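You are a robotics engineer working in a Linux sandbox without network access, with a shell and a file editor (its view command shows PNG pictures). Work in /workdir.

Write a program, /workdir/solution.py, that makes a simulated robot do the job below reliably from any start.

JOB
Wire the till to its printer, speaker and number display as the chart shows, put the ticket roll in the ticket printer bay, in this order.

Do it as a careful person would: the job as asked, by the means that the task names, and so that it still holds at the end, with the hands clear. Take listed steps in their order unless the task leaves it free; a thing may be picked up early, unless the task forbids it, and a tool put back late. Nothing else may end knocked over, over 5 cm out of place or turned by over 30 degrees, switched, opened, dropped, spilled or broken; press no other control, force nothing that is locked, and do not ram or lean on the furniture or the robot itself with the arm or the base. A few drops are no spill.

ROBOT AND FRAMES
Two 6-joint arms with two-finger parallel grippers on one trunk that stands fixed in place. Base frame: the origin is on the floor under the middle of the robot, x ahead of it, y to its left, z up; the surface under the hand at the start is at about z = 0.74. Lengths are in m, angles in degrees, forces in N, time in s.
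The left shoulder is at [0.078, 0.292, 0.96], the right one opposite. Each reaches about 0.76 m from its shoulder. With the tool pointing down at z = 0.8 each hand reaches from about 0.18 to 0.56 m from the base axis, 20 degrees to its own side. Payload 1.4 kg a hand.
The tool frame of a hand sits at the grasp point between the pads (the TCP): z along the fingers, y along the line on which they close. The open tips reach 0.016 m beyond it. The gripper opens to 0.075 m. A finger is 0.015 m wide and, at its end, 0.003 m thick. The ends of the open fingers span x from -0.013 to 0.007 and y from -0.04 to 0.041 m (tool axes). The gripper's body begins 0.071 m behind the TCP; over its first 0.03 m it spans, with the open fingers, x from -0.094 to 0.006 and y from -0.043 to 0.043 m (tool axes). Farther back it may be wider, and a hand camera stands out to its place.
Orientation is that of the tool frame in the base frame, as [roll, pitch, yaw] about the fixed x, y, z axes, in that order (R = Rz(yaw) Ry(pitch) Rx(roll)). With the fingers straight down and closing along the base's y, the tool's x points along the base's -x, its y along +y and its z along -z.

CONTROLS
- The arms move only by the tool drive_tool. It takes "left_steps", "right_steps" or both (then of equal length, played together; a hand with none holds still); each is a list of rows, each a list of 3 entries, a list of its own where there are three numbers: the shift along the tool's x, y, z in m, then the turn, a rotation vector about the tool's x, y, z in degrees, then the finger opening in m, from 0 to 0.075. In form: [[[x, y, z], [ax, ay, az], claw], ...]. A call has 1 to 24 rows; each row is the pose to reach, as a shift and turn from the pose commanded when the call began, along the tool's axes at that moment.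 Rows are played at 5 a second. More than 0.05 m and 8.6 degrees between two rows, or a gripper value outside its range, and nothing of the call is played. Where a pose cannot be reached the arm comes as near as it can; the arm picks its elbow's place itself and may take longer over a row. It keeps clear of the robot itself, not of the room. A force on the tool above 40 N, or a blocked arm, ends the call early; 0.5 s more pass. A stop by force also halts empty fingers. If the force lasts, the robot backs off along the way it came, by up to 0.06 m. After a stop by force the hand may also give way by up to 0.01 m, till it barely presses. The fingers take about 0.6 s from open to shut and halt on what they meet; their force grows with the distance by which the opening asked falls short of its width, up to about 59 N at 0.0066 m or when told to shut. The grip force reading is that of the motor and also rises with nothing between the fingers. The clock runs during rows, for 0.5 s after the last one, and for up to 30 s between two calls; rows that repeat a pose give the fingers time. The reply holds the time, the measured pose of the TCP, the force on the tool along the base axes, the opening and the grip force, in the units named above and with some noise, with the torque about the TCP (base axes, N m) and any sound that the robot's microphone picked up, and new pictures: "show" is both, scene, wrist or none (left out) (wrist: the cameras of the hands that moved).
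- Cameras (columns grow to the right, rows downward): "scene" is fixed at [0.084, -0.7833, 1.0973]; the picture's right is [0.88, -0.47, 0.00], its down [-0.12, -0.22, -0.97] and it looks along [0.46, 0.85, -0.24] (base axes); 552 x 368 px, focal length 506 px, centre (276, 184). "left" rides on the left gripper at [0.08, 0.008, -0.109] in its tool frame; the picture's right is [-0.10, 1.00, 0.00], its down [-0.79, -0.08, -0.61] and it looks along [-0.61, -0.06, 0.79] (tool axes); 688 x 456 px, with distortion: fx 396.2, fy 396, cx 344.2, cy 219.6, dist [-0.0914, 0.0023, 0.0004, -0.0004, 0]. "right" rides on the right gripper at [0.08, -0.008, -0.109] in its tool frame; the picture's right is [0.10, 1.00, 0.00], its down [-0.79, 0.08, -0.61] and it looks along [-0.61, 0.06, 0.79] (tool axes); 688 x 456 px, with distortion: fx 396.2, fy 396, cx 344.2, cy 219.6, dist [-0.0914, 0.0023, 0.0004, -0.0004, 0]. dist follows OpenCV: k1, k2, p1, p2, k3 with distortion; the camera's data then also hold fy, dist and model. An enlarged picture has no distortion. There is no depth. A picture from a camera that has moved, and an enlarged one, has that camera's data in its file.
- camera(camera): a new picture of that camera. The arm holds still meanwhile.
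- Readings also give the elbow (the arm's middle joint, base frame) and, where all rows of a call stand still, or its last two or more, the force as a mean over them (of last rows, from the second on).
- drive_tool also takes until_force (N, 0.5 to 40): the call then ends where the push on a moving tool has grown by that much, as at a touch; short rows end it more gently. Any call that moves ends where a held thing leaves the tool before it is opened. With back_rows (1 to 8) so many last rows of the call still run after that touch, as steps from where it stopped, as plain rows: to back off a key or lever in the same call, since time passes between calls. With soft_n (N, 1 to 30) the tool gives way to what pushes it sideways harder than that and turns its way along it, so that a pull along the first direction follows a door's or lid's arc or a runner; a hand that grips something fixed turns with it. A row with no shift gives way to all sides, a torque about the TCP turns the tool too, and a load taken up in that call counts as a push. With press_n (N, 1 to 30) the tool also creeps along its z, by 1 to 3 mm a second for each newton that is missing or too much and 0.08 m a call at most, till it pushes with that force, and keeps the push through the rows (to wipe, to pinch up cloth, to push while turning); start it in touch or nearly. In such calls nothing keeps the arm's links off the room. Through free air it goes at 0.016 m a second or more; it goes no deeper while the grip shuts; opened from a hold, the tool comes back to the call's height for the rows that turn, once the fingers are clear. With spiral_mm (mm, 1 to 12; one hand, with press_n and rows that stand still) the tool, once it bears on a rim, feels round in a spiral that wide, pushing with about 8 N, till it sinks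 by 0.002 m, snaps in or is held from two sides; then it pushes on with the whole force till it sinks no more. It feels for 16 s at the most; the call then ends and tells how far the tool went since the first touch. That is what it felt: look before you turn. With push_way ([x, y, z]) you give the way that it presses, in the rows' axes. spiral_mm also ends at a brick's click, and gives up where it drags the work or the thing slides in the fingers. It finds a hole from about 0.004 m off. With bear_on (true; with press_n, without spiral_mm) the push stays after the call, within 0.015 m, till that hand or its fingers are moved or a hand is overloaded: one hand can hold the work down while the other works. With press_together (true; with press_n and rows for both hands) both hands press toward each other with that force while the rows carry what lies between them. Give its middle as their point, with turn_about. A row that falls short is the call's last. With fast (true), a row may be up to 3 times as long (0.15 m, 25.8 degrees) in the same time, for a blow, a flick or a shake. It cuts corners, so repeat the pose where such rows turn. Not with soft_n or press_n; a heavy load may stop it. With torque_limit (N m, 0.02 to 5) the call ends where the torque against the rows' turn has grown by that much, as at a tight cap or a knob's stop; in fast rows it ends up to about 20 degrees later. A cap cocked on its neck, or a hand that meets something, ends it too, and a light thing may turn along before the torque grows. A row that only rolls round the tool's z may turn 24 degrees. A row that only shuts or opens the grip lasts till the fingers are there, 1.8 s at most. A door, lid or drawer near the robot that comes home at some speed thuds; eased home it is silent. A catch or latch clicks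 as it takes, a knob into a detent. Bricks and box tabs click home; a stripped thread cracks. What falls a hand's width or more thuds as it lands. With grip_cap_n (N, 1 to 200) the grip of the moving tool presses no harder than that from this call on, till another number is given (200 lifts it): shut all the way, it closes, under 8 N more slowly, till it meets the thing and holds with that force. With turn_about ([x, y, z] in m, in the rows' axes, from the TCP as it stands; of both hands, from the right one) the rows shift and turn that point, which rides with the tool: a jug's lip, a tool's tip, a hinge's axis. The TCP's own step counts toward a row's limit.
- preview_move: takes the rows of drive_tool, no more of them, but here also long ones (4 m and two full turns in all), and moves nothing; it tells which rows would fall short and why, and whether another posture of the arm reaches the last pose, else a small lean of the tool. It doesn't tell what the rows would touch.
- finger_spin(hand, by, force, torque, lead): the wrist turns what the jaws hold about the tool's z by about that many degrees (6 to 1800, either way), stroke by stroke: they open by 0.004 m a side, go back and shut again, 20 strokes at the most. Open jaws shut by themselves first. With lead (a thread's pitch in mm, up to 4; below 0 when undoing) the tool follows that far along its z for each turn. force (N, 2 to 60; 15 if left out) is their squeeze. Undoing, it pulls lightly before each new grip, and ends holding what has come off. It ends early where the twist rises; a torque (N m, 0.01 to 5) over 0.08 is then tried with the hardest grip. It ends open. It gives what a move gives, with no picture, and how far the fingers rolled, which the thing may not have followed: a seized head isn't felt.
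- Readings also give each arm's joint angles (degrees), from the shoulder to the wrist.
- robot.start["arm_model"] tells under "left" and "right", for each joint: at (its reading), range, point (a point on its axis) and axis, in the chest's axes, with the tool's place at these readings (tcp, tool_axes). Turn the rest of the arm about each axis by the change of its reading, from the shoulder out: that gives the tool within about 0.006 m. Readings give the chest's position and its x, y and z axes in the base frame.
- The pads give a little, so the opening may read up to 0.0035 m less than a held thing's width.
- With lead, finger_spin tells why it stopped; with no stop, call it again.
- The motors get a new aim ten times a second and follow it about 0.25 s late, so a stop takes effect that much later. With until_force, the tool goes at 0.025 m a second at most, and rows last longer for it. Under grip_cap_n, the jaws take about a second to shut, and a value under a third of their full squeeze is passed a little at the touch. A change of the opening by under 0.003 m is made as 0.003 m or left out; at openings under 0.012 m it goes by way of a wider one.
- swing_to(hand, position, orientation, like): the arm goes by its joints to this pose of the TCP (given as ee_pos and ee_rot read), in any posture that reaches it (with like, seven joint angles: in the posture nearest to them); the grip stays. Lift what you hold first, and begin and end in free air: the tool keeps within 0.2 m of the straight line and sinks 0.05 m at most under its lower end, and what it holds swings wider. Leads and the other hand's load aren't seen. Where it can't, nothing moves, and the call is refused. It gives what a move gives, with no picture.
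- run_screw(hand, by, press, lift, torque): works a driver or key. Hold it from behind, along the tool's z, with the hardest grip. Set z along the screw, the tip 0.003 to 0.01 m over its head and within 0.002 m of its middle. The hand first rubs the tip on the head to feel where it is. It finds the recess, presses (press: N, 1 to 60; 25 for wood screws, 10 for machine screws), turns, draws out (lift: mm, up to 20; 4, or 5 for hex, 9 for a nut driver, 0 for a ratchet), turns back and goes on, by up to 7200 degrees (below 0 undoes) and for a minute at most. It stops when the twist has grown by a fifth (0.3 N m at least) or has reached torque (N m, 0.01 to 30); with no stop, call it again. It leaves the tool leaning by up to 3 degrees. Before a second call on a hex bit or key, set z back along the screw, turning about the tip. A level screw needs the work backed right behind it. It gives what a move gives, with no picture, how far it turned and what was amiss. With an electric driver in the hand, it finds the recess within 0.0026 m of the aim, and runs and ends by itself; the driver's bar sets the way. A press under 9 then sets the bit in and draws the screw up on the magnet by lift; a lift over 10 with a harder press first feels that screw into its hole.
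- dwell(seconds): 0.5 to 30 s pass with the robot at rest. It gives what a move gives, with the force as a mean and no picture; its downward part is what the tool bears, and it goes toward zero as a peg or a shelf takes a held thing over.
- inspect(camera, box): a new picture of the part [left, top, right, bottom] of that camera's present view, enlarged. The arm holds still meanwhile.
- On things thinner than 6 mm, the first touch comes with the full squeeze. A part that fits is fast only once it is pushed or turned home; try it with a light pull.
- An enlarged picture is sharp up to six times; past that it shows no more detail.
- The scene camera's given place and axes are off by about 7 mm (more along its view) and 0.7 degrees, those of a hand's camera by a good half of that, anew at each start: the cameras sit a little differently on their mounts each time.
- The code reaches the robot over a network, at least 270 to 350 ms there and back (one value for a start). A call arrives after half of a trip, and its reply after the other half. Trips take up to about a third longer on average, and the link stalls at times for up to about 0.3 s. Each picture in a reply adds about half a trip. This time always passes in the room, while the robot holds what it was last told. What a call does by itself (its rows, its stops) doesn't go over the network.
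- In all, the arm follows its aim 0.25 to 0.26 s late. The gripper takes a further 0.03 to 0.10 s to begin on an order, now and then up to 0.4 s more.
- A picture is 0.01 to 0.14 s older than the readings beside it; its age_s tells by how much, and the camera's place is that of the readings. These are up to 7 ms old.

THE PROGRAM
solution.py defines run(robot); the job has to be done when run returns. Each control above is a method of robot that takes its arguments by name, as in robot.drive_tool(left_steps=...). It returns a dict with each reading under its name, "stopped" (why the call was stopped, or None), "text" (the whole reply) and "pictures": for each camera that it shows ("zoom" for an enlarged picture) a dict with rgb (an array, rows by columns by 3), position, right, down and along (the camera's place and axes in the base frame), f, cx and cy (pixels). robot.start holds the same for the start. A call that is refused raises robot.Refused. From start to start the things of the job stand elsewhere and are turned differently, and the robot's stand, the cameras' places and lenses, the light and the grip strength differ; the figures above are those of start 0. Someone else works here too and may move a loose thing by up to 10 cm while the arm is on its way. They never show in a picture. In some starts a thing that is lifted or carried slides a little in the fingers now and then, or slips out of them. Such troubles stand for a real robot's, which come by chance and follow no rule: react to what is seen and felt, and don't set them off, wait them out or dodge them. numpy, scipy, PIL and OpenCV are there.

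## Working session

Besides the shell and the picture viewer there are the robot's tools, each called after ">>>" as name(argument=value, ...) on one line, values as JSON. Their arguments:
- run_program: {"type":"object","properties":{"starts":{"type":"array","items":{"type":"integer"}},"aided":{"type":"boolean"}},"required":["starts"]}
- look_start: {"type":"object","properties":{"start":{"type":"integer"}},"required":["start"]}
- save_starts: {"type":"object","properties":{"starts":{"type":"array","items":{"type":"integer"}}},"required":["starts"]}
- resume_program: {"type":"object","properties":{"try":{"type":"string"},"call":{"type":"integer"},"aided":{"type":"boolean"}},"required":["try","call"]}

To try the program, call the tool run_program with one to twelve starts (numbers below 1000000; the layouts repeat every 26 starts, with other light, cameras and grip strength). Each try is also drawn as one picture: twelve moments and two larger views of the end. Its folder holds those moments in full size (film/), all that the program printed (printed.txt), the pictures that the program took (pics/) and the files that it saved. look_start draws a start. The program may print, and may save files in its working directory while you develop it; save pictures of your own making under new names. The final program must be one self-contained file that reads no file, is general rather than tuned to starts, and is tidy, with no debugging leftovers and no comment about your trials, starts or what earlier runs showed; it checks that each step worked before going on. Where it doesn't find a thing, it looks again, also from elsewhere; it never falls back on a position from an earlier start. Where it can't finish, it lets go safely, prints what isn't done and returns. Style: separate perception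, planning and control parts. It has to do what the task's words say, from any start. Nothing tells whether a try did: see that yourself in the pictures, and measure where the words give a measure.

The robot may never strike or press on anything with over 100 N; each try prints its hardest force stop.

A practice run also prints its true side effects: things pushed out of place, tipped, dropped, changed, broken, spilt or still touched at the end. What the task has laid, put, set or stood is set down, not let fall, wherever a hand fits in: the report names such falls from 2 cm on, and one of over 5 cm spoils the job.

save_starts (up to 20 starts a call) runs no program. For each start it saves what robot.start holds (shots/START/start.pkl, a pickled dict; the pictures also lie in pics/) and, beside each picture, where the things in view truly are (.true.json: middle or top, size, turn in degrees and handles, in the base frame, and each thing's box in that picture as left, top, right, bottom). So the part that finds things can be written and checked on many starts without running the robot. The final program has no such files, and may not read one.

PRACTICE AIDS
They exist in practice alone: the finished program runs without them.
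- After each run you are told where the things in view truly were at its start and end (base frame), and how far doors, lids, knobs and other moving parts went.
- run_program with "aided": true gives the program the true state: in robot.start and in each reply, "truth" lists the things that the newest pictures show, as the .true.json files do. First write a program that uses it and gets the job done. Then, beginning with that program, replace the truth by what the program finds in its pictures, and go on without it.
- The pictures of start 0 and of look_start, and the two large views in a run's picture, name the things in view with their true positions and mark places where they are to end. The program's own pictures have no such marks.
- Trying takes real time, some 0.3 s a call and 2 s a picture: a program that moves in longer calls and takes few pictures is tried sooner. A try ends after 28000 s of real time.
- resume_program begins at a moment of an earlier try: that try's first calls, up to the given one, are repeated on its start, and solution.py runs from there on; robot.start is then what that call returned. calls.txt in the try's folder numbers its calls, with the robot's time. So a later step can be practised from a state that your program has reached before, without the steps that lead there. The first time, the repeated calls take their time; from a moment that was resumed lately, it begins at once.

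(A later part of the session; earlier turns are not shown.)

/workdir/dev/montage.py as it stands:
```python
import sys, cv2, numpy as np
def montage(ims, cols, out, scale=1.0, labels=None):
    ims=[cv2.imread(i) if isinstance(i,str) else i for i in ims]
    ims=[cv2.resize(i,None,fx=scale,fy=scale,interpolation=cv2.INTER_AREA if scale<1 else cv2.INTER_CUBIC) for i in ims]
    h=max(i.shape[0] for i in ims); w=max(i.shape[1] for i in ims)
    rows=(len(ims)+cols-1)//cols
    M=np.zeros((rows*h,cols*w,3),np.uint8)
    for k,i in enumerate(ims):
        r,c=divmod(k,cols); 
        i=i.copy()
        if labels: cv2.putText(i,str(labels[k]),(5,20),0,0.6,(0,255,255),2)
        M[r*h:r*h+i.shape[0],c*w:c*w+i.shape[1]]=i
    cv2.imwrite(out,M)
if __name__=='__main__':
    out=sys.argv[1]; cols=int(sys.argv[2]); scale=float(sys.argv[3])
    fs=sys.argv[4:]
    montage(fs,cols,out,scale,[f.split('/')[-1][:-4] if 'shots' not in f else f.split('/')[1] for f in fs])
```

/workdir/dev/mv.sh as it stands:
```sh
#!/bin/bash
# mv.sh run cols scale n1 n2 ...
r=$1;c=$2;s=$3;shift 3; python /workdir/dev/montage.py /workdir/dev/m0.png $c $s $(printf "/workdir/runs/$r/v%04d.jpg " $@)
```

>>> run_program(starts=[117,120,121,122,123,124,125,127,128,129,130,131], aided=true)

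```text
start 117: the program ran to its end; ended at 560 s after 405 calls; force stops 0; side effects: none; picture: runs/038_start117/film.png
truly, at the start (base frame, m): blue lead middle [0.299, 0.053, 0.743]; blue plug middle [0.366, -0.056, 0.746], turned -107.0 degrees; blue plug middle [0.415, 0.107, 0.746], turned -107.0 degrees; green lead middle [0.332, -0.249, 0.743]; green plug middle [0.416, -0.192, 0.746], turned -96.0 degrees; green plug middle [0.403, -0.321, 0.746], turned -96.0 degrees; red lead middle [0.292, -0.321, 0.742]; red plug middle [0.412, -0.143, 0.746], turned -87.0 degrees; red plug middle [0.43, -0.487, 0.746], turned -87.0 degrees; ticket roll middle [0.276, 0.21, 0.773], turned -27.0 degrees; ticket printer bay top [0.534, 0.16, 0.82], turned -90.0 degrees; roll holder middle [0.276, 0.209, 0.745], turned -27.0 degrees; cream till middle [0.628, -0.097, 0.808], turned -87.0 degrees
truly, at the end (base frame, m): blue lead middle [0.371, 0.074, 0.767]; blue plug middle [0.474, 0.16, 0.785], turned -90.0 degrees; green lead middle [0.39, -0.271, 0.777]; green plug middle [0.462, -0.206, 0.785], turned -87.0 degrees; green plug middle [0.474, -0.33, 0.785], turned -90.0 degrees; red lead middle [0.335, -0.299, 0.757]; red plug middle [0.455, -0.126, 0.785], turned -87.0 degrees; red plug middle [0.472, -0.465, 0.785], turned -90.0 degrees; ticket roll middle [0.534, 0.161, 0.849], turned -90.0 degrees; ticket printer bay top [0.534, 0.16, 0.82], turned -90.0 degrees; roll holder middle [0.275, 0.21, 0.745], turned -27.0 degrees
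[106] Plugged the blue lead into the printer.
[150] Plugged the blue lead into the till.
[203] Plugged the green lead into the till.
[245] Plugged the green lead into the speaker.
[296] Plugged the red lead into the till.
[339] Plugged the red lead into the display.
[405] The job is done.
[405] real time 778 cpu 55

start 120: the program ran to its end; ended at 514 s after 374 calls; force stops 0; side effects: none; picture: runs/038_start120/film.png
truly, at the start (base frame, m): blue lead middle [0.301, -0.029, 0.743]; blue plug middle [0.425, -0.056, 0.746], turned -60.0 degrees; blue plug middle [0.342, 0.092, 0.746], turned -61.0 degrees; green lead middle [0.266, -0.305, 0.743]; green plug middle [0.286, -0.206, 0.746], turned -51.0 degrees; green plug middle [0.368, -0.307, 0.746], turned -51.0 degrees; red lead middle [0.247, -0.235, 0.743]; red plug middle [0.417, -0.104, 0.747], turned -108.0 degrees; red plug middle [0.322, -0.437, 0.746], turned -106.0 degrees; ticket roll middle [0.437, 0.333, 0.773], turned 90.0 degrees; ticket printer bay top [0.534, 0.16, 0.82], turned -90.0 degrees; roll holder middle [0.437, 0.333, 0.745], turned 90.0 degrees; cream till middle [0.655, -0.111, 0.808], turned -93.0 degrees
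truly, at the end (base frame, m): blue lead middle [0.388, 0.073, 0.766]; blue plug middle [0.488, -0.012, 0.785], turned -93.0 degrees; blue plug middle [0.474, 0.16, 0.785], turned -90.0 degrees; green lead middle [0.399, -0.264, 0.777]; green plug middle [0.478, -0.201, 0.785], turned -93.0 degrees; green plug middle [0.474, -0.33, 0.785], turned -90.0 degrees; red lead middle [0.35, -0.292, 0.757]; red plug middle [0.48, -0.122, 0.785], turned -93.0 degrees; red plug middle [0.472, -0.465, 0.785], turned -90.0 degrees; ticket roll middle [0.535, 0.16, 0.849], turned 90.0 degrees; ticket printer bay top [0.534, 0.16, 0.82], turned -90.0 degrees; roll holder middle [0.437, 0.332, 0.745], turned 90.0 degrees
[48] Plugged the blue lead into the printer.
[93] Plugged the blue lead into the till.
[146] Plugged the green lead into the speaker.
[193] Plugged the green lead into the till.
[270] Plugged the red lead into the display.
[312] Plugged the red lead into the till.
[374] The job is done.
[374] real time 694 cpu 50

start 121: the program ran to its end; ended at 518 s after 371 calls; force stops 0; side effects: none; picture: runs/038_start121/film.png
truly, at the start (base frame, m): blue lead middle [0.329, 0.113, 0.743]; blue plug middle [0.402, 0.008, 0.746], turned -103.0 degrees; blue plug middle [0.441, 0.174, 0.746], turned -103.0 degrees; green lead middle [0.338, -0.308, 0.743]; green plug middle [0.423, -0.253, 0.746], turned -97.0 degrees; green plug middle [0.406, -0.382, 0.746], turned -97.0 degrees; red lead middle [0.232, -0.304, 0.742]; red plug middle [0.302, -0.101, 0.746], turned -72.0 degrees; red plug middle [0.407, -0.43, 0.746], turned -72.0 degrees; ticket roll middle [0.398, 0.278, 0.773], turned -106.0 degrees; ticket printer bay top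 [0.534, 0.16, 0.82], turned -90.0 degrees; roll holder middle [0.397, 0.278, 0.745], turned -106.0 degrees; cream till middle [0.655, -0.123, 0.808], turned -97.0 degrees
truly, at the end (base frame, m): blue lead middle [0.391, 0.074, 0.767]; blue plug middle [0.495, -0.012, 0.785], turned -97.0 degrees; blue plug middle [0.473, 0.16, 0.785], turned -90.0 degrees; green lead middle [0.397, -0.262, 0.778]; green plug middle [0.472, -0.201, 0.785], turned -97.0 degrees; green plug middle [0.474, -0.33, 0.785], turned -90.0 degrees; red lead middle [0.351, -0.289, 0.757]; red plug middle [0.48, -0.122, 0.785], turned -97.0 degrees; red plug middle [0.472, -0.465, 0.785], turned -90.0 degrees; ticket roll middle [0.534, 0.161, 0.849], turned -90.0 degrees; ticket printer bay top [0.534, 0.16, 0.82], turned -90.0 degrees; roll holder middle [0.398, 0.279, 0.745], turned -106.0 degrees
[52] Plugged the blue lead into the till.
[96] Plugged the blue lead into the printer.
[150] Plugged the green lead into the till.
[192] Plugged the green lead into the speaker.
[240] Plugged the red lead into the display.
[305] Plugged the red lead into the till.
[371] The job is done.
[371] real time 717 cpu 53

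start 122: the program ran to its end; ended at 508 s after 342 calls; force stops 0; side effects: none; picture: runs/038_start122/film.png
truly, at the start (base frame, m): blue lead middle [0.324, 0.074, 0.743]; blue plug middle [0.418, -0.013, 0.746], turned -91.0 degrees; blue plug middle [0.422, 0.157, 0.746], turned -91.0 degrees; green lead middle [0.297, -0.176, 0.743]; green plug middle [0.366, -0.102, 0.746], turned -82.0 degrees; green plug middle [0.383, -0.231, 0.746], turned -82.0 degrees; red lead middle [0.304, -0.236, 0.742]; red plug middle [0.42, -0.055, 0.746], turned -86.0 degrees; red plug middle [0.444, -0.399, 0.746], turned -86.0 degrees; ticket roll middle [0.533, 0.474, 0.773], turned 26.0 degrees; ticket printer bay top [0.584, 0.21, 0.82], turned -90.0 degrees; roll holder middle [0.533, 0.473, 0.745], turned 26.0 degrees
truly, at the end (base frame, m): blue lead middle [0.426, 0.128, 0.767]; blue plug middle [0.516, 0.045, 0.785], turned -90.0 degrees; blue plug middle [0.523, 0.21, 0.785], turned -90.0 degrees; green lead middle [0.444, -0.214, 0.777]; green plug middle [0.517, -0.145, 0.785], turned -90.0 degrees; green plug middle [0.524, -0.28, 0.785], turned -90.0 degrees; red lead middle [0.393, -0.243, 0.757]; red plug middle [0.514, -0.065, 0.785], turned -90.0 degrees; red plug middle [0.522, -0.415, 0.785], turned -90.0 degrees; ticket roll middle [0.585, 0.209, 0.849], turned 90.0 degrees; ticket printer bay top [0.584, 0.21, 0.82], turned -90.0 degrees; roll holder middle [0.533, 0.473, 0.745], turned 26.0 degrees
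[49] Plugged the blue lead into the printer.
[92] Plugged the blue lead into the till.
[142] Plugged the green lead into the speaker.
[187] Plugged the green lead into the till.
[237] Plugged the red lead into the display.
[279] Plugged the red lead into the till.
[342] The job is done.
[342] real time 666 cpu 47

start 123: the program ran to its end; ended at 516 s after 352 calls; force stops 0; side effects: none; picture: runs/038_start123/film.png
truly, at the start (base frame, m): blue lead middle [0.36, 0.221, 0.743]; blue plug middle [0.397, 0.099, 0.746], turned -122.0 degrees; blue plug middle [0.486, 0.243, 0.746], turned -122.0 degrees; green lead middle [0.314, -0.049, 0.743]; green plug middle [0.396, 0.01, 0.746], turned -94.0 degrees; green plug middle [0.386, -0.12, 0.746], turned -94.0 degrees; red lead middle [0.256, -0.131, 0.74]; red plug middle [0.378, 0.046, 0.746], turned -88.0 degrees; red plug middle [0.391, -0.299, 0.746], turned -88.0 degrees; ticket roll middle [0.38, 0.4, 0.773], turned 80.0 degrees; ticket printer bay top [0.584, 0.31, 0.82], turned -90.0 degrees; roll holder middle [0.381, 0.4, 0.745], turned 80.0 degrees
truly, at the end (base frame, m): blue lead middle [0.425, 0.221, 0.768]; blue plug middle [0.51, 0.13, 0.785], turned -87.0 degrees; blue plug middle [0.524, 0.31, 0.785], turned -90.0 degrees; green lead middle [0.444, -0.122, 0.777]; green plug middle [0.52, -0.06, 0.785], turned -87.0 degrees; green plug middle [0.524, -0.18, 0.785], turned -90.0 degrees; red lead middle [0.389, -0.153, 0.757]; red plug middle [0.514, 0.02, 0.785], turned -87.0 degrees; red plug middle [0.522, -0.315, 0.785], turned -90.0 degrees; ticket roll middle [0.585, 0.31, 0.849], turned 90.0 degrees; ticket printer bay top [0.584, 0.31, 0.82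], turned -90.0 degrees; roll holder middle [0.381, 0.4, 0.745], turned 80.0 degrees
[51] Plugged the blue lead into the printer.
[96] Plugged the blue lead into the till.
[148] Plugged the green lead into the speaker.
[193] Plugged the green lead into the till.
[244] Plugged the red lead into the display.
[288] Plugged the red lead into the till.
[352] The job is done.
[352] real time 697 cpu 51

start 124: the program ran to its end; ended at 625 s after 427 calls; force stops 0; side effects: none; picture: runs/038_start124/film.png
truly, at the start (base frame, m): blue lead middle [0.277, 0.095, 0.743]; blue plug middle [0.402, 0.038, 0.746], turned -68.0 degrees; blue plug middle [0.339, 0.196, 0.746], turned -68.0 degrees; green lead middle [0.243, -0.035, 0.744]; green plug middle [0.327, 0.021, 0.746], turned -96.0 degrees; green plug middle [0.313, -0.108, 0.746], turned -96.0 degrees; red lead middle [0.293, -0.226, 0.742]; red plug middle [0.41, -0.045, 0.746], turned -86.0 degrees; red plug middle [0.433, -0.39, 0.746], turned -86.0 degrees; ticket roll middle [0.534, 0.416, 0.773], turned 134.0 degrees; ticket printer bay top [0.534, 0.26, 0.82], turned -90.0 degrees; roll holder middle [0.534, 0.416, 0.745], turned 134.0 degrees
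truly, at the end (base frame, m): blue lead middle [0.403, 0.188, 0.766]; blue plug middle [0.518, 0.097, 0.785], turned -98.0 degrees; blue plug middle [0.473, 0.26, 0.785], turned -90.0 degrees; green lead middle [0.408, -0.156, 0.777]; green plug middle [0.491, -0.091, 0.785], turned -98.0 degrees; green plug middle [0.474, -0.23, 0.785], turned -90.0 degrees; red lead middle [0.365, -0.178, 0.757]; red plug middle [0.5, -0.011, 0.785], turned -98.0 degrees; red plug middle [0.472, -0.365, 0.785], turned -90.0 degrees; ticket roll middle [0.534, 0.26, 0.849], turned 90.0 degrees; ticket printer bay top [0.534, 0.26, 0.82], turned -90.0 degrees; roll holder middle [0.534, 0.417, 0.745], turned 135.0 degrees
[48] Plugged the blue lead into the printer.
[92] Plugged the blue lead into the till.
[169] Plugged the green lead into the speaker.
[259] Plugged the green lead into the till.
[312] Plugged the red lead into the till.
[356] Plugged the red lead into the display.
[427] The job is done.
[427] real time 840 cpu 60

start 125: the program ran to its end; ended at 488 s after 356 calls; force stops 0; side effects: none; picture: runs/038_start125/film.png
truly, at the start (base frame, m): blue lead middle [0.279, 0.023, 0.743]; blue plug middle [0.395, -0.032, 0.746], turned -74.0 degrees; blue plug middle [0.348, 0.131, 0.746], turned -74.0 degrees; green lead middle [0.291, -0.22, 0.743]; green plug middle [0.362, -0.146, 0.746], turned -81.0 degrees; green plug middle [0.372, -0.268, 0.746], turned -75.0 degrees; red lead middle [0.285, -0.239, 0.742]; red plug middle [0.433, -0.08, 0.746], turned -87.0 degrees; red plug middle [0.4, -0.422, 0.746], turned -98.0 degrees; ticket roll middle [0.501, 0.326, 0.773], turned 2.0 degrees; ticket printer bay top [0.534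, 0.16, 0.82], turned -90.0 degrees; roll holder middle [0.501, 0.325, 0.745], turned 2.0 degrees; cream till middle [0.651, -0.106, 0.808], turned -93.0 degrees
truly, at the end (base frame, m): blue lead middle [0.385, 0.075, 0.766]; blue plug middle [0.483, -0.008, 0.785], turned -93.0 degrees; blue plug middle [0.473, 0.16, 0.785], turned -90.0 degrees; green lead middle [0.398, -0.262, 0.777]; green plug middle [0.475, -0.198, 0.785], turned -93.0 degrees; green plug middle [0.474, -0.33, 0.785], turned -90.0 degrees; red lead middle [0.35, -0.29, 0.757]; red plug middle [0.476, -0.118, 0.785], turned -93.0 degrees; red plug middle [0.472, -0.465, 0.785], turned -90.0 degrees; ticket roll middle [0.534, 0.157, 0.849], turned -90.0 degrees; ticket printer bay top [0.534, 0.16, 0.82], turned -90.0 degrees; roll holder middle [0.5, 0.325, 0.745], turned 2.0 degrees
[60] Plugged the blue lead into the printer.
[103] Plugged the blue lead into the till.
[153] Plugged the green lead into the speaker.
[198] Plugged the green lead into the till.
[250] Plugged the red lead into the display.
[292] Plugged the red lead into the till.
[356] The job is done.
[356] real time 678 cpu 49

start 127: the program ran to its end; ended at 527 s after 365 calls; force stops 0; side effects: none; picture: runs/038_start127/film.png
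truly, at the start (base frame, m): blue lead middle [0.364, 0.031, 0.743]; blue plug middle [0.401, -0.091, 0.746], turned -121.0 degrees; blue plug middle [0.49, 0.054, 0.746], turned -122.0 degrees; green lead middle [0.323, -0.259, 0.743]; green plug middle [0.414, -0.207, 0.746], turned -102.0 degrees; green plug middle [0.386, -0.334, 0.746], turned -102.0 degrees; red lead middle [0.284, -0.4, 0.742]; red plug middle [0.341, -0.193, 0.746], turned -69.0 degrees; red plug middle [0.467, -0.514, 0.746], turned -69.0 degrees; ticket roll middle [0.362, 0.329, 0.773], turned -65.0 degrees; roll holder middle [0.362, 0.328, 0.745], turned -65.0 degrees; cream till middle [0.703, -0.164, 0.808], turned -93.0 degrees
truly, at the end (base frame, m): blue lead middle [0.437, 0.022, 0.766]; blue plug middle [0.535, -0.065, 0.785], turned -93.0 degrees; blue plug middle [0.524, 0.11, 0.785], turned -90.0 degrees; green lead middle [0.447, -0.321, 0.777]; green plug middle [0.525, -0.254, 0.785], turned -93.0 degrees; green plug middle [0.524, -0.38, 0.785], turned -90.0 degrees; red lead middle [0.399, -0.344, 0.757]; red plug middle [0.528, -0.174, 0.785], turned -93.0 degrees; red plug middle [0.522, -0.515, 0.785], turned -90.0 degrees; ticket roll middle [0.583, 0.11, 0.849], turned -90.0 degrees; ticket printer bay top [0.584, 0.11, 0.82], turned -90.0 degrees; roll holder middle [0.361, 0.329, 0.745], turned -65.0 degrees
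[55] Plugged the blue lead into the printer.
[101] Plugged the blue lead into the till.
[158] Plugged the green lead into the speaker.
[199] Plugged the green lead into the till.
[254] Plugged the red lead into the display.
[299] Plugged the red lead into the till.
[365] The job is done.
[365] real time 691 cpu 50

start 128: the program ran to its end; ended at 561 s after 383 calls; force stops 0; side effects: none; picture: runs/038_start128/film.png
truly, at the start (base frame, m): blue lead middle [0.339, 0.394, 0.743]; blue plug middle [0.443, 0.32, 0.746], turned -84.0 degrees; blue plug middle [0.425, 0.489, 0.746], turned -84.0 degrees; green lead middle [0.368, 0.073, 0.743]; green plug middle [0.436, 0.148, 0.746], turned -82.0 degrees; green plug middle [0.455, 0.02, 0.746], turned -82.0 degrees; red lead middle [0.283, 0.035, 0.742]; red plug middle [0.335, 0.243, 0.746], turned -68.0 degrees; red plug middle [0.467, -0.076, 0.746], turned -67.0 degrees; ticket roll middle [0.478, 0.389, 0.773], turned 151.0 degrees; ticket printer bay top [0.584, 0.46, 0.82], turned -90.0 degrees; roll holder middle [0.478, 0.39, 0.745], turned 151.0 degrees
truly, at the end (base frame, m): blue lead middle [0.431, 0.375, 0.767]; blue plug middle [0.524, 0.29, 0.785], turned -90.0 degrees; blue plug middle [0.524, 0.46, 0.785], turned -90.0 degrees; green plug middle [0.524, 0.1, 0.785], turned -90.0 degrees; green plug middle [0.524, -0.03, 0.785], turned -90.0 degrees; red lead middle [0.396, 0.006, 0.757]; red plug middle [0.522, 0.18, 0.785], turned -90.0 degrees; red plug middle [0.522, -0.165, 0.785], turned -90.0 degrees; ticket roll middle [0.581, 0.461, 0.849], turned 90.0 degrees; ticket printer bay top [0.584, 0.46, 0.82], turned -90.0 degrees; roll holder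 middle [0.477, 0.391, 0.745], turned 151.0 degrees
[63] Plugged the blue lead into the till.
[106] Plugged the blue lead into the printer.
[159] Plugged the green lead into the speaker.
[200] Plugged the green lead into the till.
[266] Plugged the red lead into the display.
[310] Plugged the red lead into the till.
[383] The job is done.
[383] real time 749 cpu 58

start 129: the program ran to its end; ended at 615 s after 421 calls; force stops 0; side effects: none; picture: runs/038_start129/film.png
truly, at the start (base frame, m): blue lead middle [0.295, 0.197, 0.743]; blue plug middle [0.413, 0.131, 0.746], turned -74.0 degrees; blue plug middle [0.365, 0.294, 0.746], turned -74.0 degrees; green lead middle [0.217, 0.062, 0.744]; green plug middle [0.297, 0.124, 0.746], turned -92.0 degrees; green plug middle [0.293, -0.006, 0.746], turned -92.0 degrees; red lead middle [0.25, -0.148, 0.742]; red plug middle [0.336, 0.049, 0.746], turned -77.0 degrees; red plug middle [0.415, -0.287, 0.746], turned -77.0 degrees; ticket roll middle [0.475, 0.546, 0.773], turned 58.0 degrees; ticket printer bay top [0.534, 0.36, 0.82], turned -90.0 degrees; roll holder middle [0.475, 0.546, 0.745], turned 58.0 degrees; cream till middle [0.641, 0.091, 0.808], turned -96.0 degrees
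truly, at the end (base frame, m): blue lead middle [0.383, 0.293, 0.766]; blue plug middle [0.478, 0.199, 0.785], turned -96.0 degrees; blue plug middle [0.473, 0.36, 0.785], turned -90.0 degrees; green lead middle [0.392, -0.06, 0.777]; green plug middle [0.459, 0.009, 0.785], turned -96.0 degrees; green plug middle [0.474, -0.13, 0.785], turned -90.0 degrees; red lead middle [0.347, -0.083, 0.757]; red plug middle [0.465, 0.089, 0.785], turned -96.0 degrees; red plug middle [0.472, -0.265, 0.785], turned -90.0 degrees; ticket roll middle [0.535, 0.363, 0.849], turned 90.0 degrees; ticket printer bay top [0.534, 0.36, 0.82], turned -90.0 degrees; roll holder middle [0.475, 0.546, 0.745], turned 58.0 degrees
[48] Plugged the blue lead into the printer.
[90] Plugged the blue lead into the till.
[166] Plugged the green lead into the speaker.
[253] Plugged the green lead into the till.
[306] Plugged the red lead into the till.
[348] Plugged the red lead into the display.
[421] The job is done.
[421] real time 839 cpu 57

start 130: the program ran to its end; ended at 507 s after 348 calls; force stops 0; side effects: none; picture: runs/038_start130/film.png
truly, at the start (base frame, m): blue lead middle [0.355, 0.242, 0.743]; blue plug middle [0.43, 0.139, 0.746], turned -102.0 degrees; blue plug middle [0.465, 0.305, 0.746], turned -102.0 degrees; green lead middle [0.318, -0.036, 0.744]; green plug middle [0.416, -0.01, 0.746], turned -115.0 degrees; green plug middle [0.361, -0.127, 0.746], turned -114.0 degrees; red lead middle [0.335, -0.114, 0.743]; red plug middle [0.448, 0.067, 0.746], turned -86.0 degrees; red plug middle [0.48, -0.275, 0.746], turned -87.0 degrees; ticket roll middle [0.442, 0.464, 0.773], turned -27.0 degrees; ticket printer bay top [0.584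, 0.31, 0.82], turned -90.0 degrees; roll holder middle [0.442, 0.464, 0.745], turned -27.0 degrees
truly, at the end (base frame, m): blue lead middle [0.422, 0.227, 0.767]; blue plug middle [0.506, 0.144, 0.785], turned -85.0 degrees; blue plug middle [0.524, 0.31, 0.785], turned -90.0 degrees; green lead middle [0.448, -0.113, 0.772]; green plug middle [0.524, -0.045, 0.785], turned -84.0 degrees; green plug middle [0.524, -0.18, 0.785], turned -90.0 degrees; red lead middle [0.412, -0.177, 0.762]; red plug middle [0.515, 0.034, 0.785], turned -85.0 degrees; red plug middle [0.522, -0.315, 0.785], turned -90.0 degrees; ticket roll middle [0.585, 0.31, 0.849], turned -90.0 degrees; ticket printer bay top [0.584, 0.31, 0.82], turned -90.0 degrees; roll holder middle [0.441, 0.464, 0.745], turned -27.0 degrees
[46] Plugged the blue lead into the printer.
[91] Plugged the blue lead into the till.
[146] Plugged the green lead into the speaker.
[192] Plugged the green lead into the till.
[242] Plugged the red lead into the display.
[284] Plugged the red lead into the till.
[348] The job is done.
[348] real time 719 cpu 50

start 131: the program ran to its end; ended at 527 s after 369 calls; force stops 0; side effects: none; picture: runs/038_start131/film.png
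truly, at the start (base frame, m): blue lead middle [0.395, 0.258, 0.743]; blue plug middle [0.465, 0.151, 0.746], turned -105.0 degrees; blue plug middle [0.509, 0.316, 0.746], turned -105.0 degrees; green lead middle [0.353, -0.106, 0.743]; green plug middle [0.425, -0.034, 0.746], turned -85.0 degrees; green plug middle [0.437, -0.163, 0.746], turned -85.0 degrees; red lead middle [0.213, -0.141, 0.72]; red plug middle [0.344, 0.022, 0.746], turned -94.0 degrees; red plug middle [0.322, -0.321, 0.747], turned -93.0 degrees; ticket roll middle [0.495, 0.435, 0.773], turned 15.0 degrees; ticket printer bay top [0.584, 0.21, 0.82], turned -90.0 degrees; roll holder middle [0.495, 0.435, 0.745], turned 15.0 degrees
truly, at the end (base frame, m): blue lead middle [0.42, 0.122, 0.768]; blue plug middle [0.499, 0.032, 0.785], turned -85.0 degrees; blue plug middle [0.523, 0.21, 0.785], turned -90.0 degrees; green lead middle [0.442, -0.222, 0.777]; green plug middle [0.516, -0.157, 0.785], turned -85.0 degrees; green plug middle [0.524, -0.28, 0.785], turned -90.0 degrees; red lead middle [0.386, -0.254, 0.757]; red plug middle [0.506, -0.077, 0.785], turned -85.0 degrees; red plug middle [0.522, -0.415, 0.785], turned -90.0 degrees; ticket roll middle [0.584, 0.209, 0.849], turned -91.0 degrees; ticket printer bay top [0.584, 0.21, 0.82], turned -90.0 degrees; roll holder middle [0.495, 0.435, 0.745], turned 15.0 degrees
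[49] Plugged the blue lead into the till.
[91] Plugged the blue lead into the printer.
[147] Plugged the green lead into the speaker.
[192] Plugged the green lead into the till.
[263] Plugged the red lead into the display.
[303] Plugged the red lead into the till.
[369] The job is done.
[369] real time 744 cpu 49
```

```bash
cd /workdir && cat runs/018_start22/printed.txt | cut -c1-260 | head -90; tail -40 runs/018_start22/solution.py | cut -c1-220
```

```text
            work = Loading(self.roll_arm())
            try:
                if "printer" not in self.use(work.arm).bearings.studied:
                    work.arm.study(Port("printer", LEADS[0]))
                if work.load(self.find_roll()):
                    print("The roll stands in the bay.")
                    return True
            except Trouble as trouble:
                print(f"Trying again, as {trouble}.")
                if_possible(work.let_go)
        return False


def run(robot):
    job = Job(robot)
    steps = [(f"wiring the till to the {lead.device}", partial(job.wire, lead)) for lead in LEADS]
    steps.append(("putting the roll in the bay", job.load_roll))
    if_possible(job.find_roll)
    undone = [name for name, _ in itertools.dropwhile(lambda step: step[1](), steps)]
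    for arm in job.arms:
        if_possible(arm.park)
    print(f"Not done: {', '.join(undone)}." if undone else "The job is done.")
C=[["left", 0, 50, -75, [[-0.9777375625362574, 0.1830127018922193, 0.10264311838485732, 0.21109124557735182], [-0.06869860719217011, 0.18301270189221933, -0.9807073224545464, -0.42988441048116], [-0.19826689127414615, -0
def run(robot):
    S=robot.start;out=open('debug.txt','w')
    for hand,flip,t,f,home in C:
        aim=frame(Rotation.from_euler('xyz',S[hand+'_ee_rot'],degrees=True).as_matrix(),S[hand+'_ee_pos'])
        s=gap(aim,np.array(home))
        text=robot.preview_move(**{hand+'_steps':[[s[:3].tolist(),np.degrees(s[3:]).tolist(),0.012]]})['text']
        print(hand,flip,t,f,text[text.find('(row')+7:][:200].replace('\n',' '),file=out)
    aim=frame(Rotation.from_euler('xyz',S['right_ee_rot'],degrees=True).as_matrix(),S['right_ee_pos'])
    for z in (0.77,0.82,0.87,0.93):
      print('z',z,file=out)
      for y in (-0.2,-0.35,-0.45,-0.55,-0.65):
        row=''
        for x in (0.1,0.14,0.18,0.22,0.26,0.3):
            s=gap(aim,frame(tool_axes(np.arctan2(y+.3,x-.06),0),(x,y,z)))
            text=robot.preview_move(right_steps=[[s[:3].tolist(),np.degrees(s[3:]).tolist(),0.012]])['text']
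            row+='%-6s'%('ok' if 'fall short' not in text else ('body' if "body" in text else 'lim')+('*' if 'no clear' not in text else ''))
        print(y,row,file=out)
```

View /workdir/runs/031_start74/film.png

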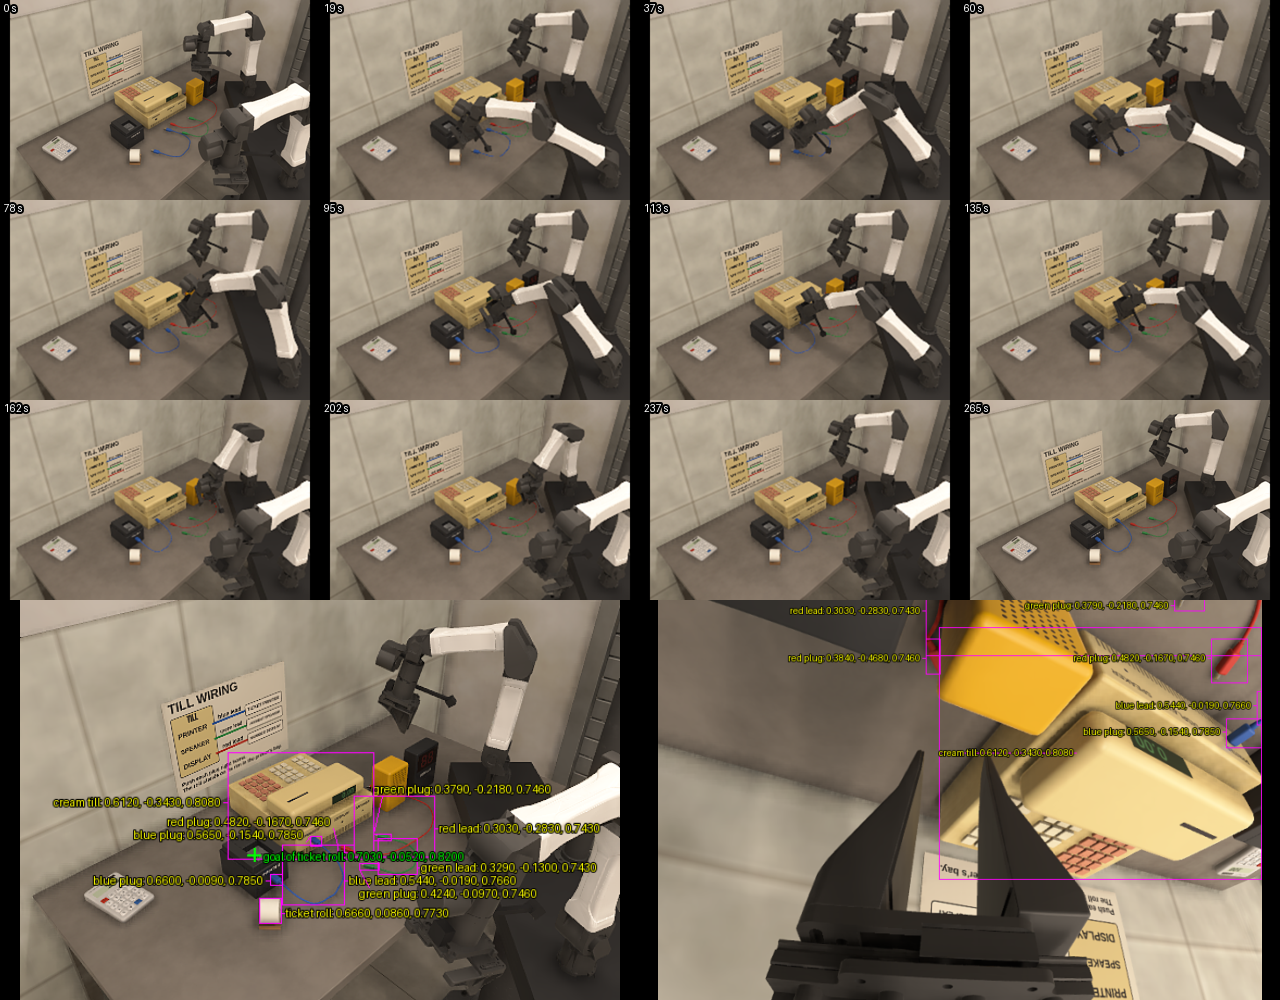

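```bash
cd /workdir && grep -n "device \|>>>\|STUDY" runs/031_start74/debug.txt | cut -c1-200; cat runs/018_start22/debug.txt | cut -c1-170 | awk 'NR%1==0' | head -100
```

```text
7:[8] STUDY left the blue lead into the printer
10:[14]  device (666,-17,740.0,h-45) off [-0.   0.1  0.2  1.2  1.  -1. ] mount [ 6.1 -3.  -7.4  0.1  0.1 -0.2]
42:[50] >>> Plugged the blue lead into the printer.
45:[54] STUDY left the blue lead into the till
48:[60]  device (502,-222,740.0,h-48) off [-0.   0.   0.6  0.9  1.1 -1.1] mount [ 5.9 -3.2 -7.8  0.   0.3 -0.2]
74:[94] >>> Plugged the blue lead into the till.
81:[106] STUDY right the green lead into the speaker
85:[117]  device (334,-367,740.0,h-45) off [ 0.   0.1 -0.7 -1.2  1.5  1.6] mount [ 2.5  3.3 -2.8  0.3 -0.  -0.6]
86:[127] >>> Trying again, as the right hand cannot reach the socket of the speaker.
89:[135] STUDY right the green lead into the speaker
91:[141]  device (334,-367,740.0,h-45) off [ 0.   0.  -0.7 -1.1  1.6  1.7] mount [ 2.3  3.2 -3.   0.2  0.1 -0.6]
92:[151] >>> Trying again, as the right hand cannot reach the socket of the speaker.
95:[159] STUDY right the green lead into the speaker
97:[165]  device (334,-367,740.0,h-45) off [ 0.   0.  -0.7 -1.1  1.6  1.8] mount [ 2.3  3.2 -3.1  0.2  0.1 -0.6]
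98:[175] >>> Trying again, as the right hand cannot reach the socket of the speaker.
101:[184] STUDY right the green lead into the speaker
103:[190]  device (333,-367,740.0,h-45) off [ 0.  -0.  -0.6 -1.1  1.7  1.8] mount [ 2.4  3.1 -3.2  0.2  0.1 -0.6]
104:[200] >>> Trying again, as the right hand cannot reach the socket of the speaker.
105:[203] >>> Not done: wiring the till to the speaker, wiring the till to the display, putting the roll in the bay.
106:[203] >>> real time 419 cpu 27
left 0 50 -75  the arm would meet the robot's body; short by 0.208 m and 19.0 degrees; no clear posture reaches the last pose from here)
left 0 50 -60  the arm would meet the robot's body; short by 0.201 m and 17.0 degrees; no clear posture reaches the last pose from here)
left 0 60 -75  the arm would meet the robot's body; short by 0.225 m and 21.0 degrees; no clear posture reaches the last pose from here)
left 0 60 -60  the arm would meet the robot's body; short by 0.227 m and 20.0 degrees; no clear posture reaches the last pose from here)
left 0 60 -45  the arm would meet the robot's body; short by 0.229 m and 19.0 degrees; no clear posture reaches the last pose from here)
left 0 70 -75  the arm would meet the robot's body; short by 0.243 m and 24.0 degrees; no clear posture reaches the last pose from here)
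left 0 70 -60  the arm would meet the robot's body; short by 0.253 m and 23.0 degrees; no clear posture reaches the last pose from here)
left 1 40 -75  joint 6 at its end (1 is at the shoulder); short by 0.371 m and 73.0 degrees; no clear posture reaches the last pose from here)
left 1 40 -60  joint 6 at its end (1 is at the shoulder); short by 0.392 m and 73.0 degrees; no clear posture reaches the last pose from here)
right 0 30 75  the arm would meet the robot's body; short by 0.176 m and 57.0 degrees; no clear posture reaches the last pose from here; it does with the tool turned by [
right 0 40 60  the arm would meet the robot's body; short by 0.179 m and 55.0 degrees; no clear posture reaches the last pose from here)
right 0 40 75  the arm would meet the robot's body; short by 0.185 m and 63.0 degrees; no clear posture reaches the last pose from here; it does with the tool turned by [
right 0 50 -75  the arm would meet the robot's body; short by 0.059 m and 16.0 degrees; no clear posture reaches the last pose from here; it does with the tool turned by 
right 0 50 -60  the arm would meet the robot's body; short by 0.057 m and 14.0 degrees; no clear posture reaches the last pose from here)
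right 0 50 -45  the arm would meet the robot's body; short by 0.128 m and 29.0 degrees; no clear posture reaches the last pose from here; it does with the tool turned by 
right 0 50 45  the arm would meet the robot's body; short by 0.181 m and 54.0 degrees; no clear posture reaches the last pose from here)
right 0 50 60  the arm would meet the robot's body; short by 0.188 m and 61.0 degrees; no clear posture reaches the last pose from here)
right 0 50 75  the arm would meet the robot's body; short by 0.194 m and 69.0 degrees; no clear posture reaches the last pose from here)
right 0 60 -75  the arm would meet the robot's body; short by 0.125 m and 35.0 degrees; no clear posture reaches the last pose from here; it does with the tool turned by 
right 0 60 -60  the arm would meet the robot's body; short by 0.137 m and 35.0 degrees; no clear posture reaches the last pose from here; it does with the tool turned by 
right 0 60 60  the arm would meet the robot's body; short by 0.194 m and 68.0 degrees; no clear posture reaches the last pose from here)
right 0 60 75  the arm would meet the robot's body; short by 0.198 m and 76.0 degrees; no clear posture reaches the last pose from here)
right 1 -10 75  joint 6 at its end (1 is at the shoulder); short by 0.127 m and 62.0 degrees; no clear posture reaches the last pose from here; it does with the tool turn
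right 1 0 75  the arm would meet the robot's body; short by 0.127 m and 59.0 degrees; no clear posture reaches the last pose from here; it does with the tool turned by [3
right 1 10 75  the arm would meet the robot's body; short by 0.136 m and 61.0 degrees; no clear posture reaches the last pose from here; it does with the tool turned by [
right 1 20 75  the arm would meet the robot's body; short by 0.137 m and 59.0 degrees; no clear posture reaches the last pose from here)
right 1 30 75  the arm would meet the robot's body; short by 0.136 m and 56.0 degrees; no clear posture reaches the last pose from here)
right 1 40 -75  joint 4 at its end (1 is at the shoulder); short by 0.224 m and 130.0 degrees; no clear posture reaches the last pose from here)
right 1 40 75  the arm would meet the robot's body; short by 0.132 m and 52.0 degrees; no clear posture reaches the last pose from here)
z 0.77
-0.2 body  body  body  ok    ok    ok    
-0.35 body  body  body  ok    ok    ok    
-0.45 body  body  ok    ok    ok    ok    
-0.55 ok    ok    ok    ok    ok    ok    
-0.65 ok    ok    ok    ok    ok    ok    
z 0.82
-0.2 body  body  body  ok    ok    ok    
-0.35 body  body  body  body* ok    ok    
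-0.45 body  body* ok    ok    ok    ok    
-0.55 ok    ok    ok    ok    ok    ok    
-0.65 ok    ok    ok    ok    ok    ok    
z 0.87
-0.2 body  body  body  ok    ok    ok    
-0.35 body  body  body  ok    ok    ok    
-0.45 body  ok    ok    ok    ok    ok    
-0.55 ok    ok    ok    ok    ok    ok    
-0.65 ok    ok    ok    ok    ok    ok    
z 0.93
-0.2 body  ok    ok    ok    ok    ok    
-0.35 body  body  ok    ok    ok    ok    
-0.45 ok    ok    ok    ok    ok    ok    
-0.55 ok    ok    ok    ok    ok    ok    
-0.65 ok    ok    ok    ok    ok    ok    
```

>>> look_start(start=22)

```text
time_s: 0.0
left_ee_pos: [0.2927, 0.4084, 1.0017]
left_ee_rot: [179.7, -0.2, -179.9]
left_force: [1.3, 0.5, 0.6]
left_moment: [0.02, 0.0, -0.04]
left_width: 0.0749
left_grip_force: 0.0
left_joint angles: [-21.2, 5.7, 0.0, 93.7, 80.7, 90.4, -21.1]
left_elbow: [0.1029, 0.3171, 1.223]
right_ee_pos: [0.3029, -0.2527, 1.0048]
right_ee_rot: [179.8, 0.0, -179.8]
right_force: [-0.9, 0.4, -0.5]
right_moment: [0.0, 0.0, 0.0]
right_width: 0.0749
right_grip_force: 0.0
right_joint angles: [9.2, 4.2, 0.0, 94.6, 81.2, 89.8, 9.1]
right_elbow: [0.0988, -0.294, 1.223]
chest position: [0.0, -0.0001, 0.9599]
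chest axes: [[1.0, 0.0004, 0.0], [-0.0004, 1.0, 0.0], [0.0, 0.0, 1.0]]
pictures: runs/039_start22/pics/000_scene.png, runs/039_start22/pics/000_right.png, runs/039_start22/pics/000_left.png
```

View /workdir/runs/039_start22/pics/000_scene.png

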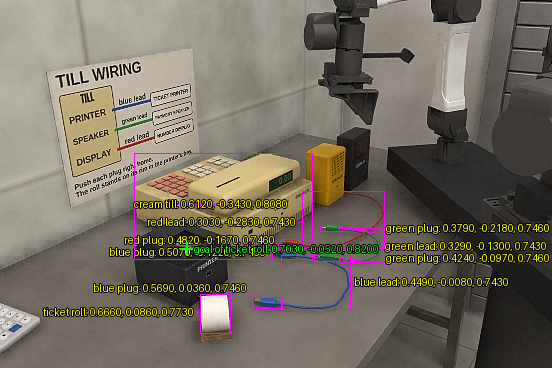

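View /workdir/runs/039_start22/pics/000_right.png

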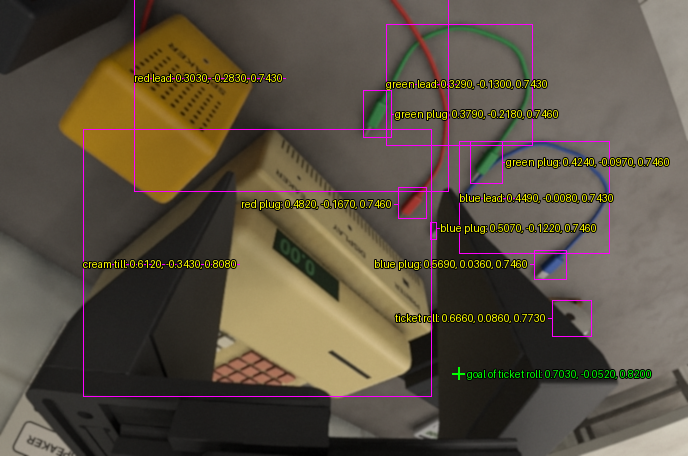

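```bash
cd /workdir && ls runs/031_start74/v*.jpg | tr '\n' ' ' | sed 's/runs\/031_start74\///g'; dev/mv.sh 031_start74 2 0.9 106 112 117 135
```

```text
v0000.jpg v0005.jpg v0008.jpg v0011.jpg v0014.jpg v0020.jpg v0025.jpg v0027.jpg v0033.jpg v0034.jpg v0036.jpg v0038.jpg v0040.jpg v0054.jpg v0057.jpg v0060.jpg v0068.jpg v0073.jpg v0075.jpg v0081.jpg v0082.jpg v0084.jpg v0098.jpg v0101.jpg v0104.jpg v0109.jpg v0114.jpg v0117.jpg v0133.jpg v0141.jpg v0157.jpg v0165.jpg v0182.jpg v0190.jpg [ WARN:0@0.022] global loadsave.cpp:275 findDecoder imread_('/workdir/runs/031_start74/v0106.jpg'): can't open/read file: check file path/integrity
[ WARN:0@0.022] global loadsave.cpp:275 findDecoder imread_('/workdir/runs/031_start74/v0112.jpg'): can't open/read file: check file path/integrity
[ WARN:0@0.026] global loadsave.cpp:275 findDecoder imread_('/workdir/runs/031_start74/v0135.jpg'): can't open/read file: check file path/integrity
Traceback (most recent call last):
  File "/workdir/dev/montage.py", line 17, in <module>
    montage(fs,cols,out,scale,[f.split('/')[-1][:-4] if 'shots' not in f else f.split('/')[1] for f in fs])
    ~~~~~~~^^^^^^^^^^^^^^^^^^^^^^^^^^^^^^^^^^^^^^^^^^^^^^^^^^^^^^^^^^^^^^^^^^^^^^^^^^^^^^^^^^^^^^^^^^^^^^^^
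  File "/workdir/dev/montage.py", line 4, in montage
    ims=[cv2.resize(i,None,fx=scale,fy=scale,interpolation=cv2.INTER_AREA if scale<1 else cv2.INTER_CUBIC) for i in ims]
         ~~~~~~~~~~^^^^^^^^^^^^^^^^^^^^^^^^^^^^^^^^^^^^^^^^^^^^^^^^^^^^^^^^^^^^^^^^^^^^^^^^^^^^^^^^^^^^^^^
cv2.error: OpenCV(4.12.0) /io/opencv/modules/imgproc/src/resize.cpp:4208: error: (-215:Assertion failed) !ssize.empty() in function 'resize'
```

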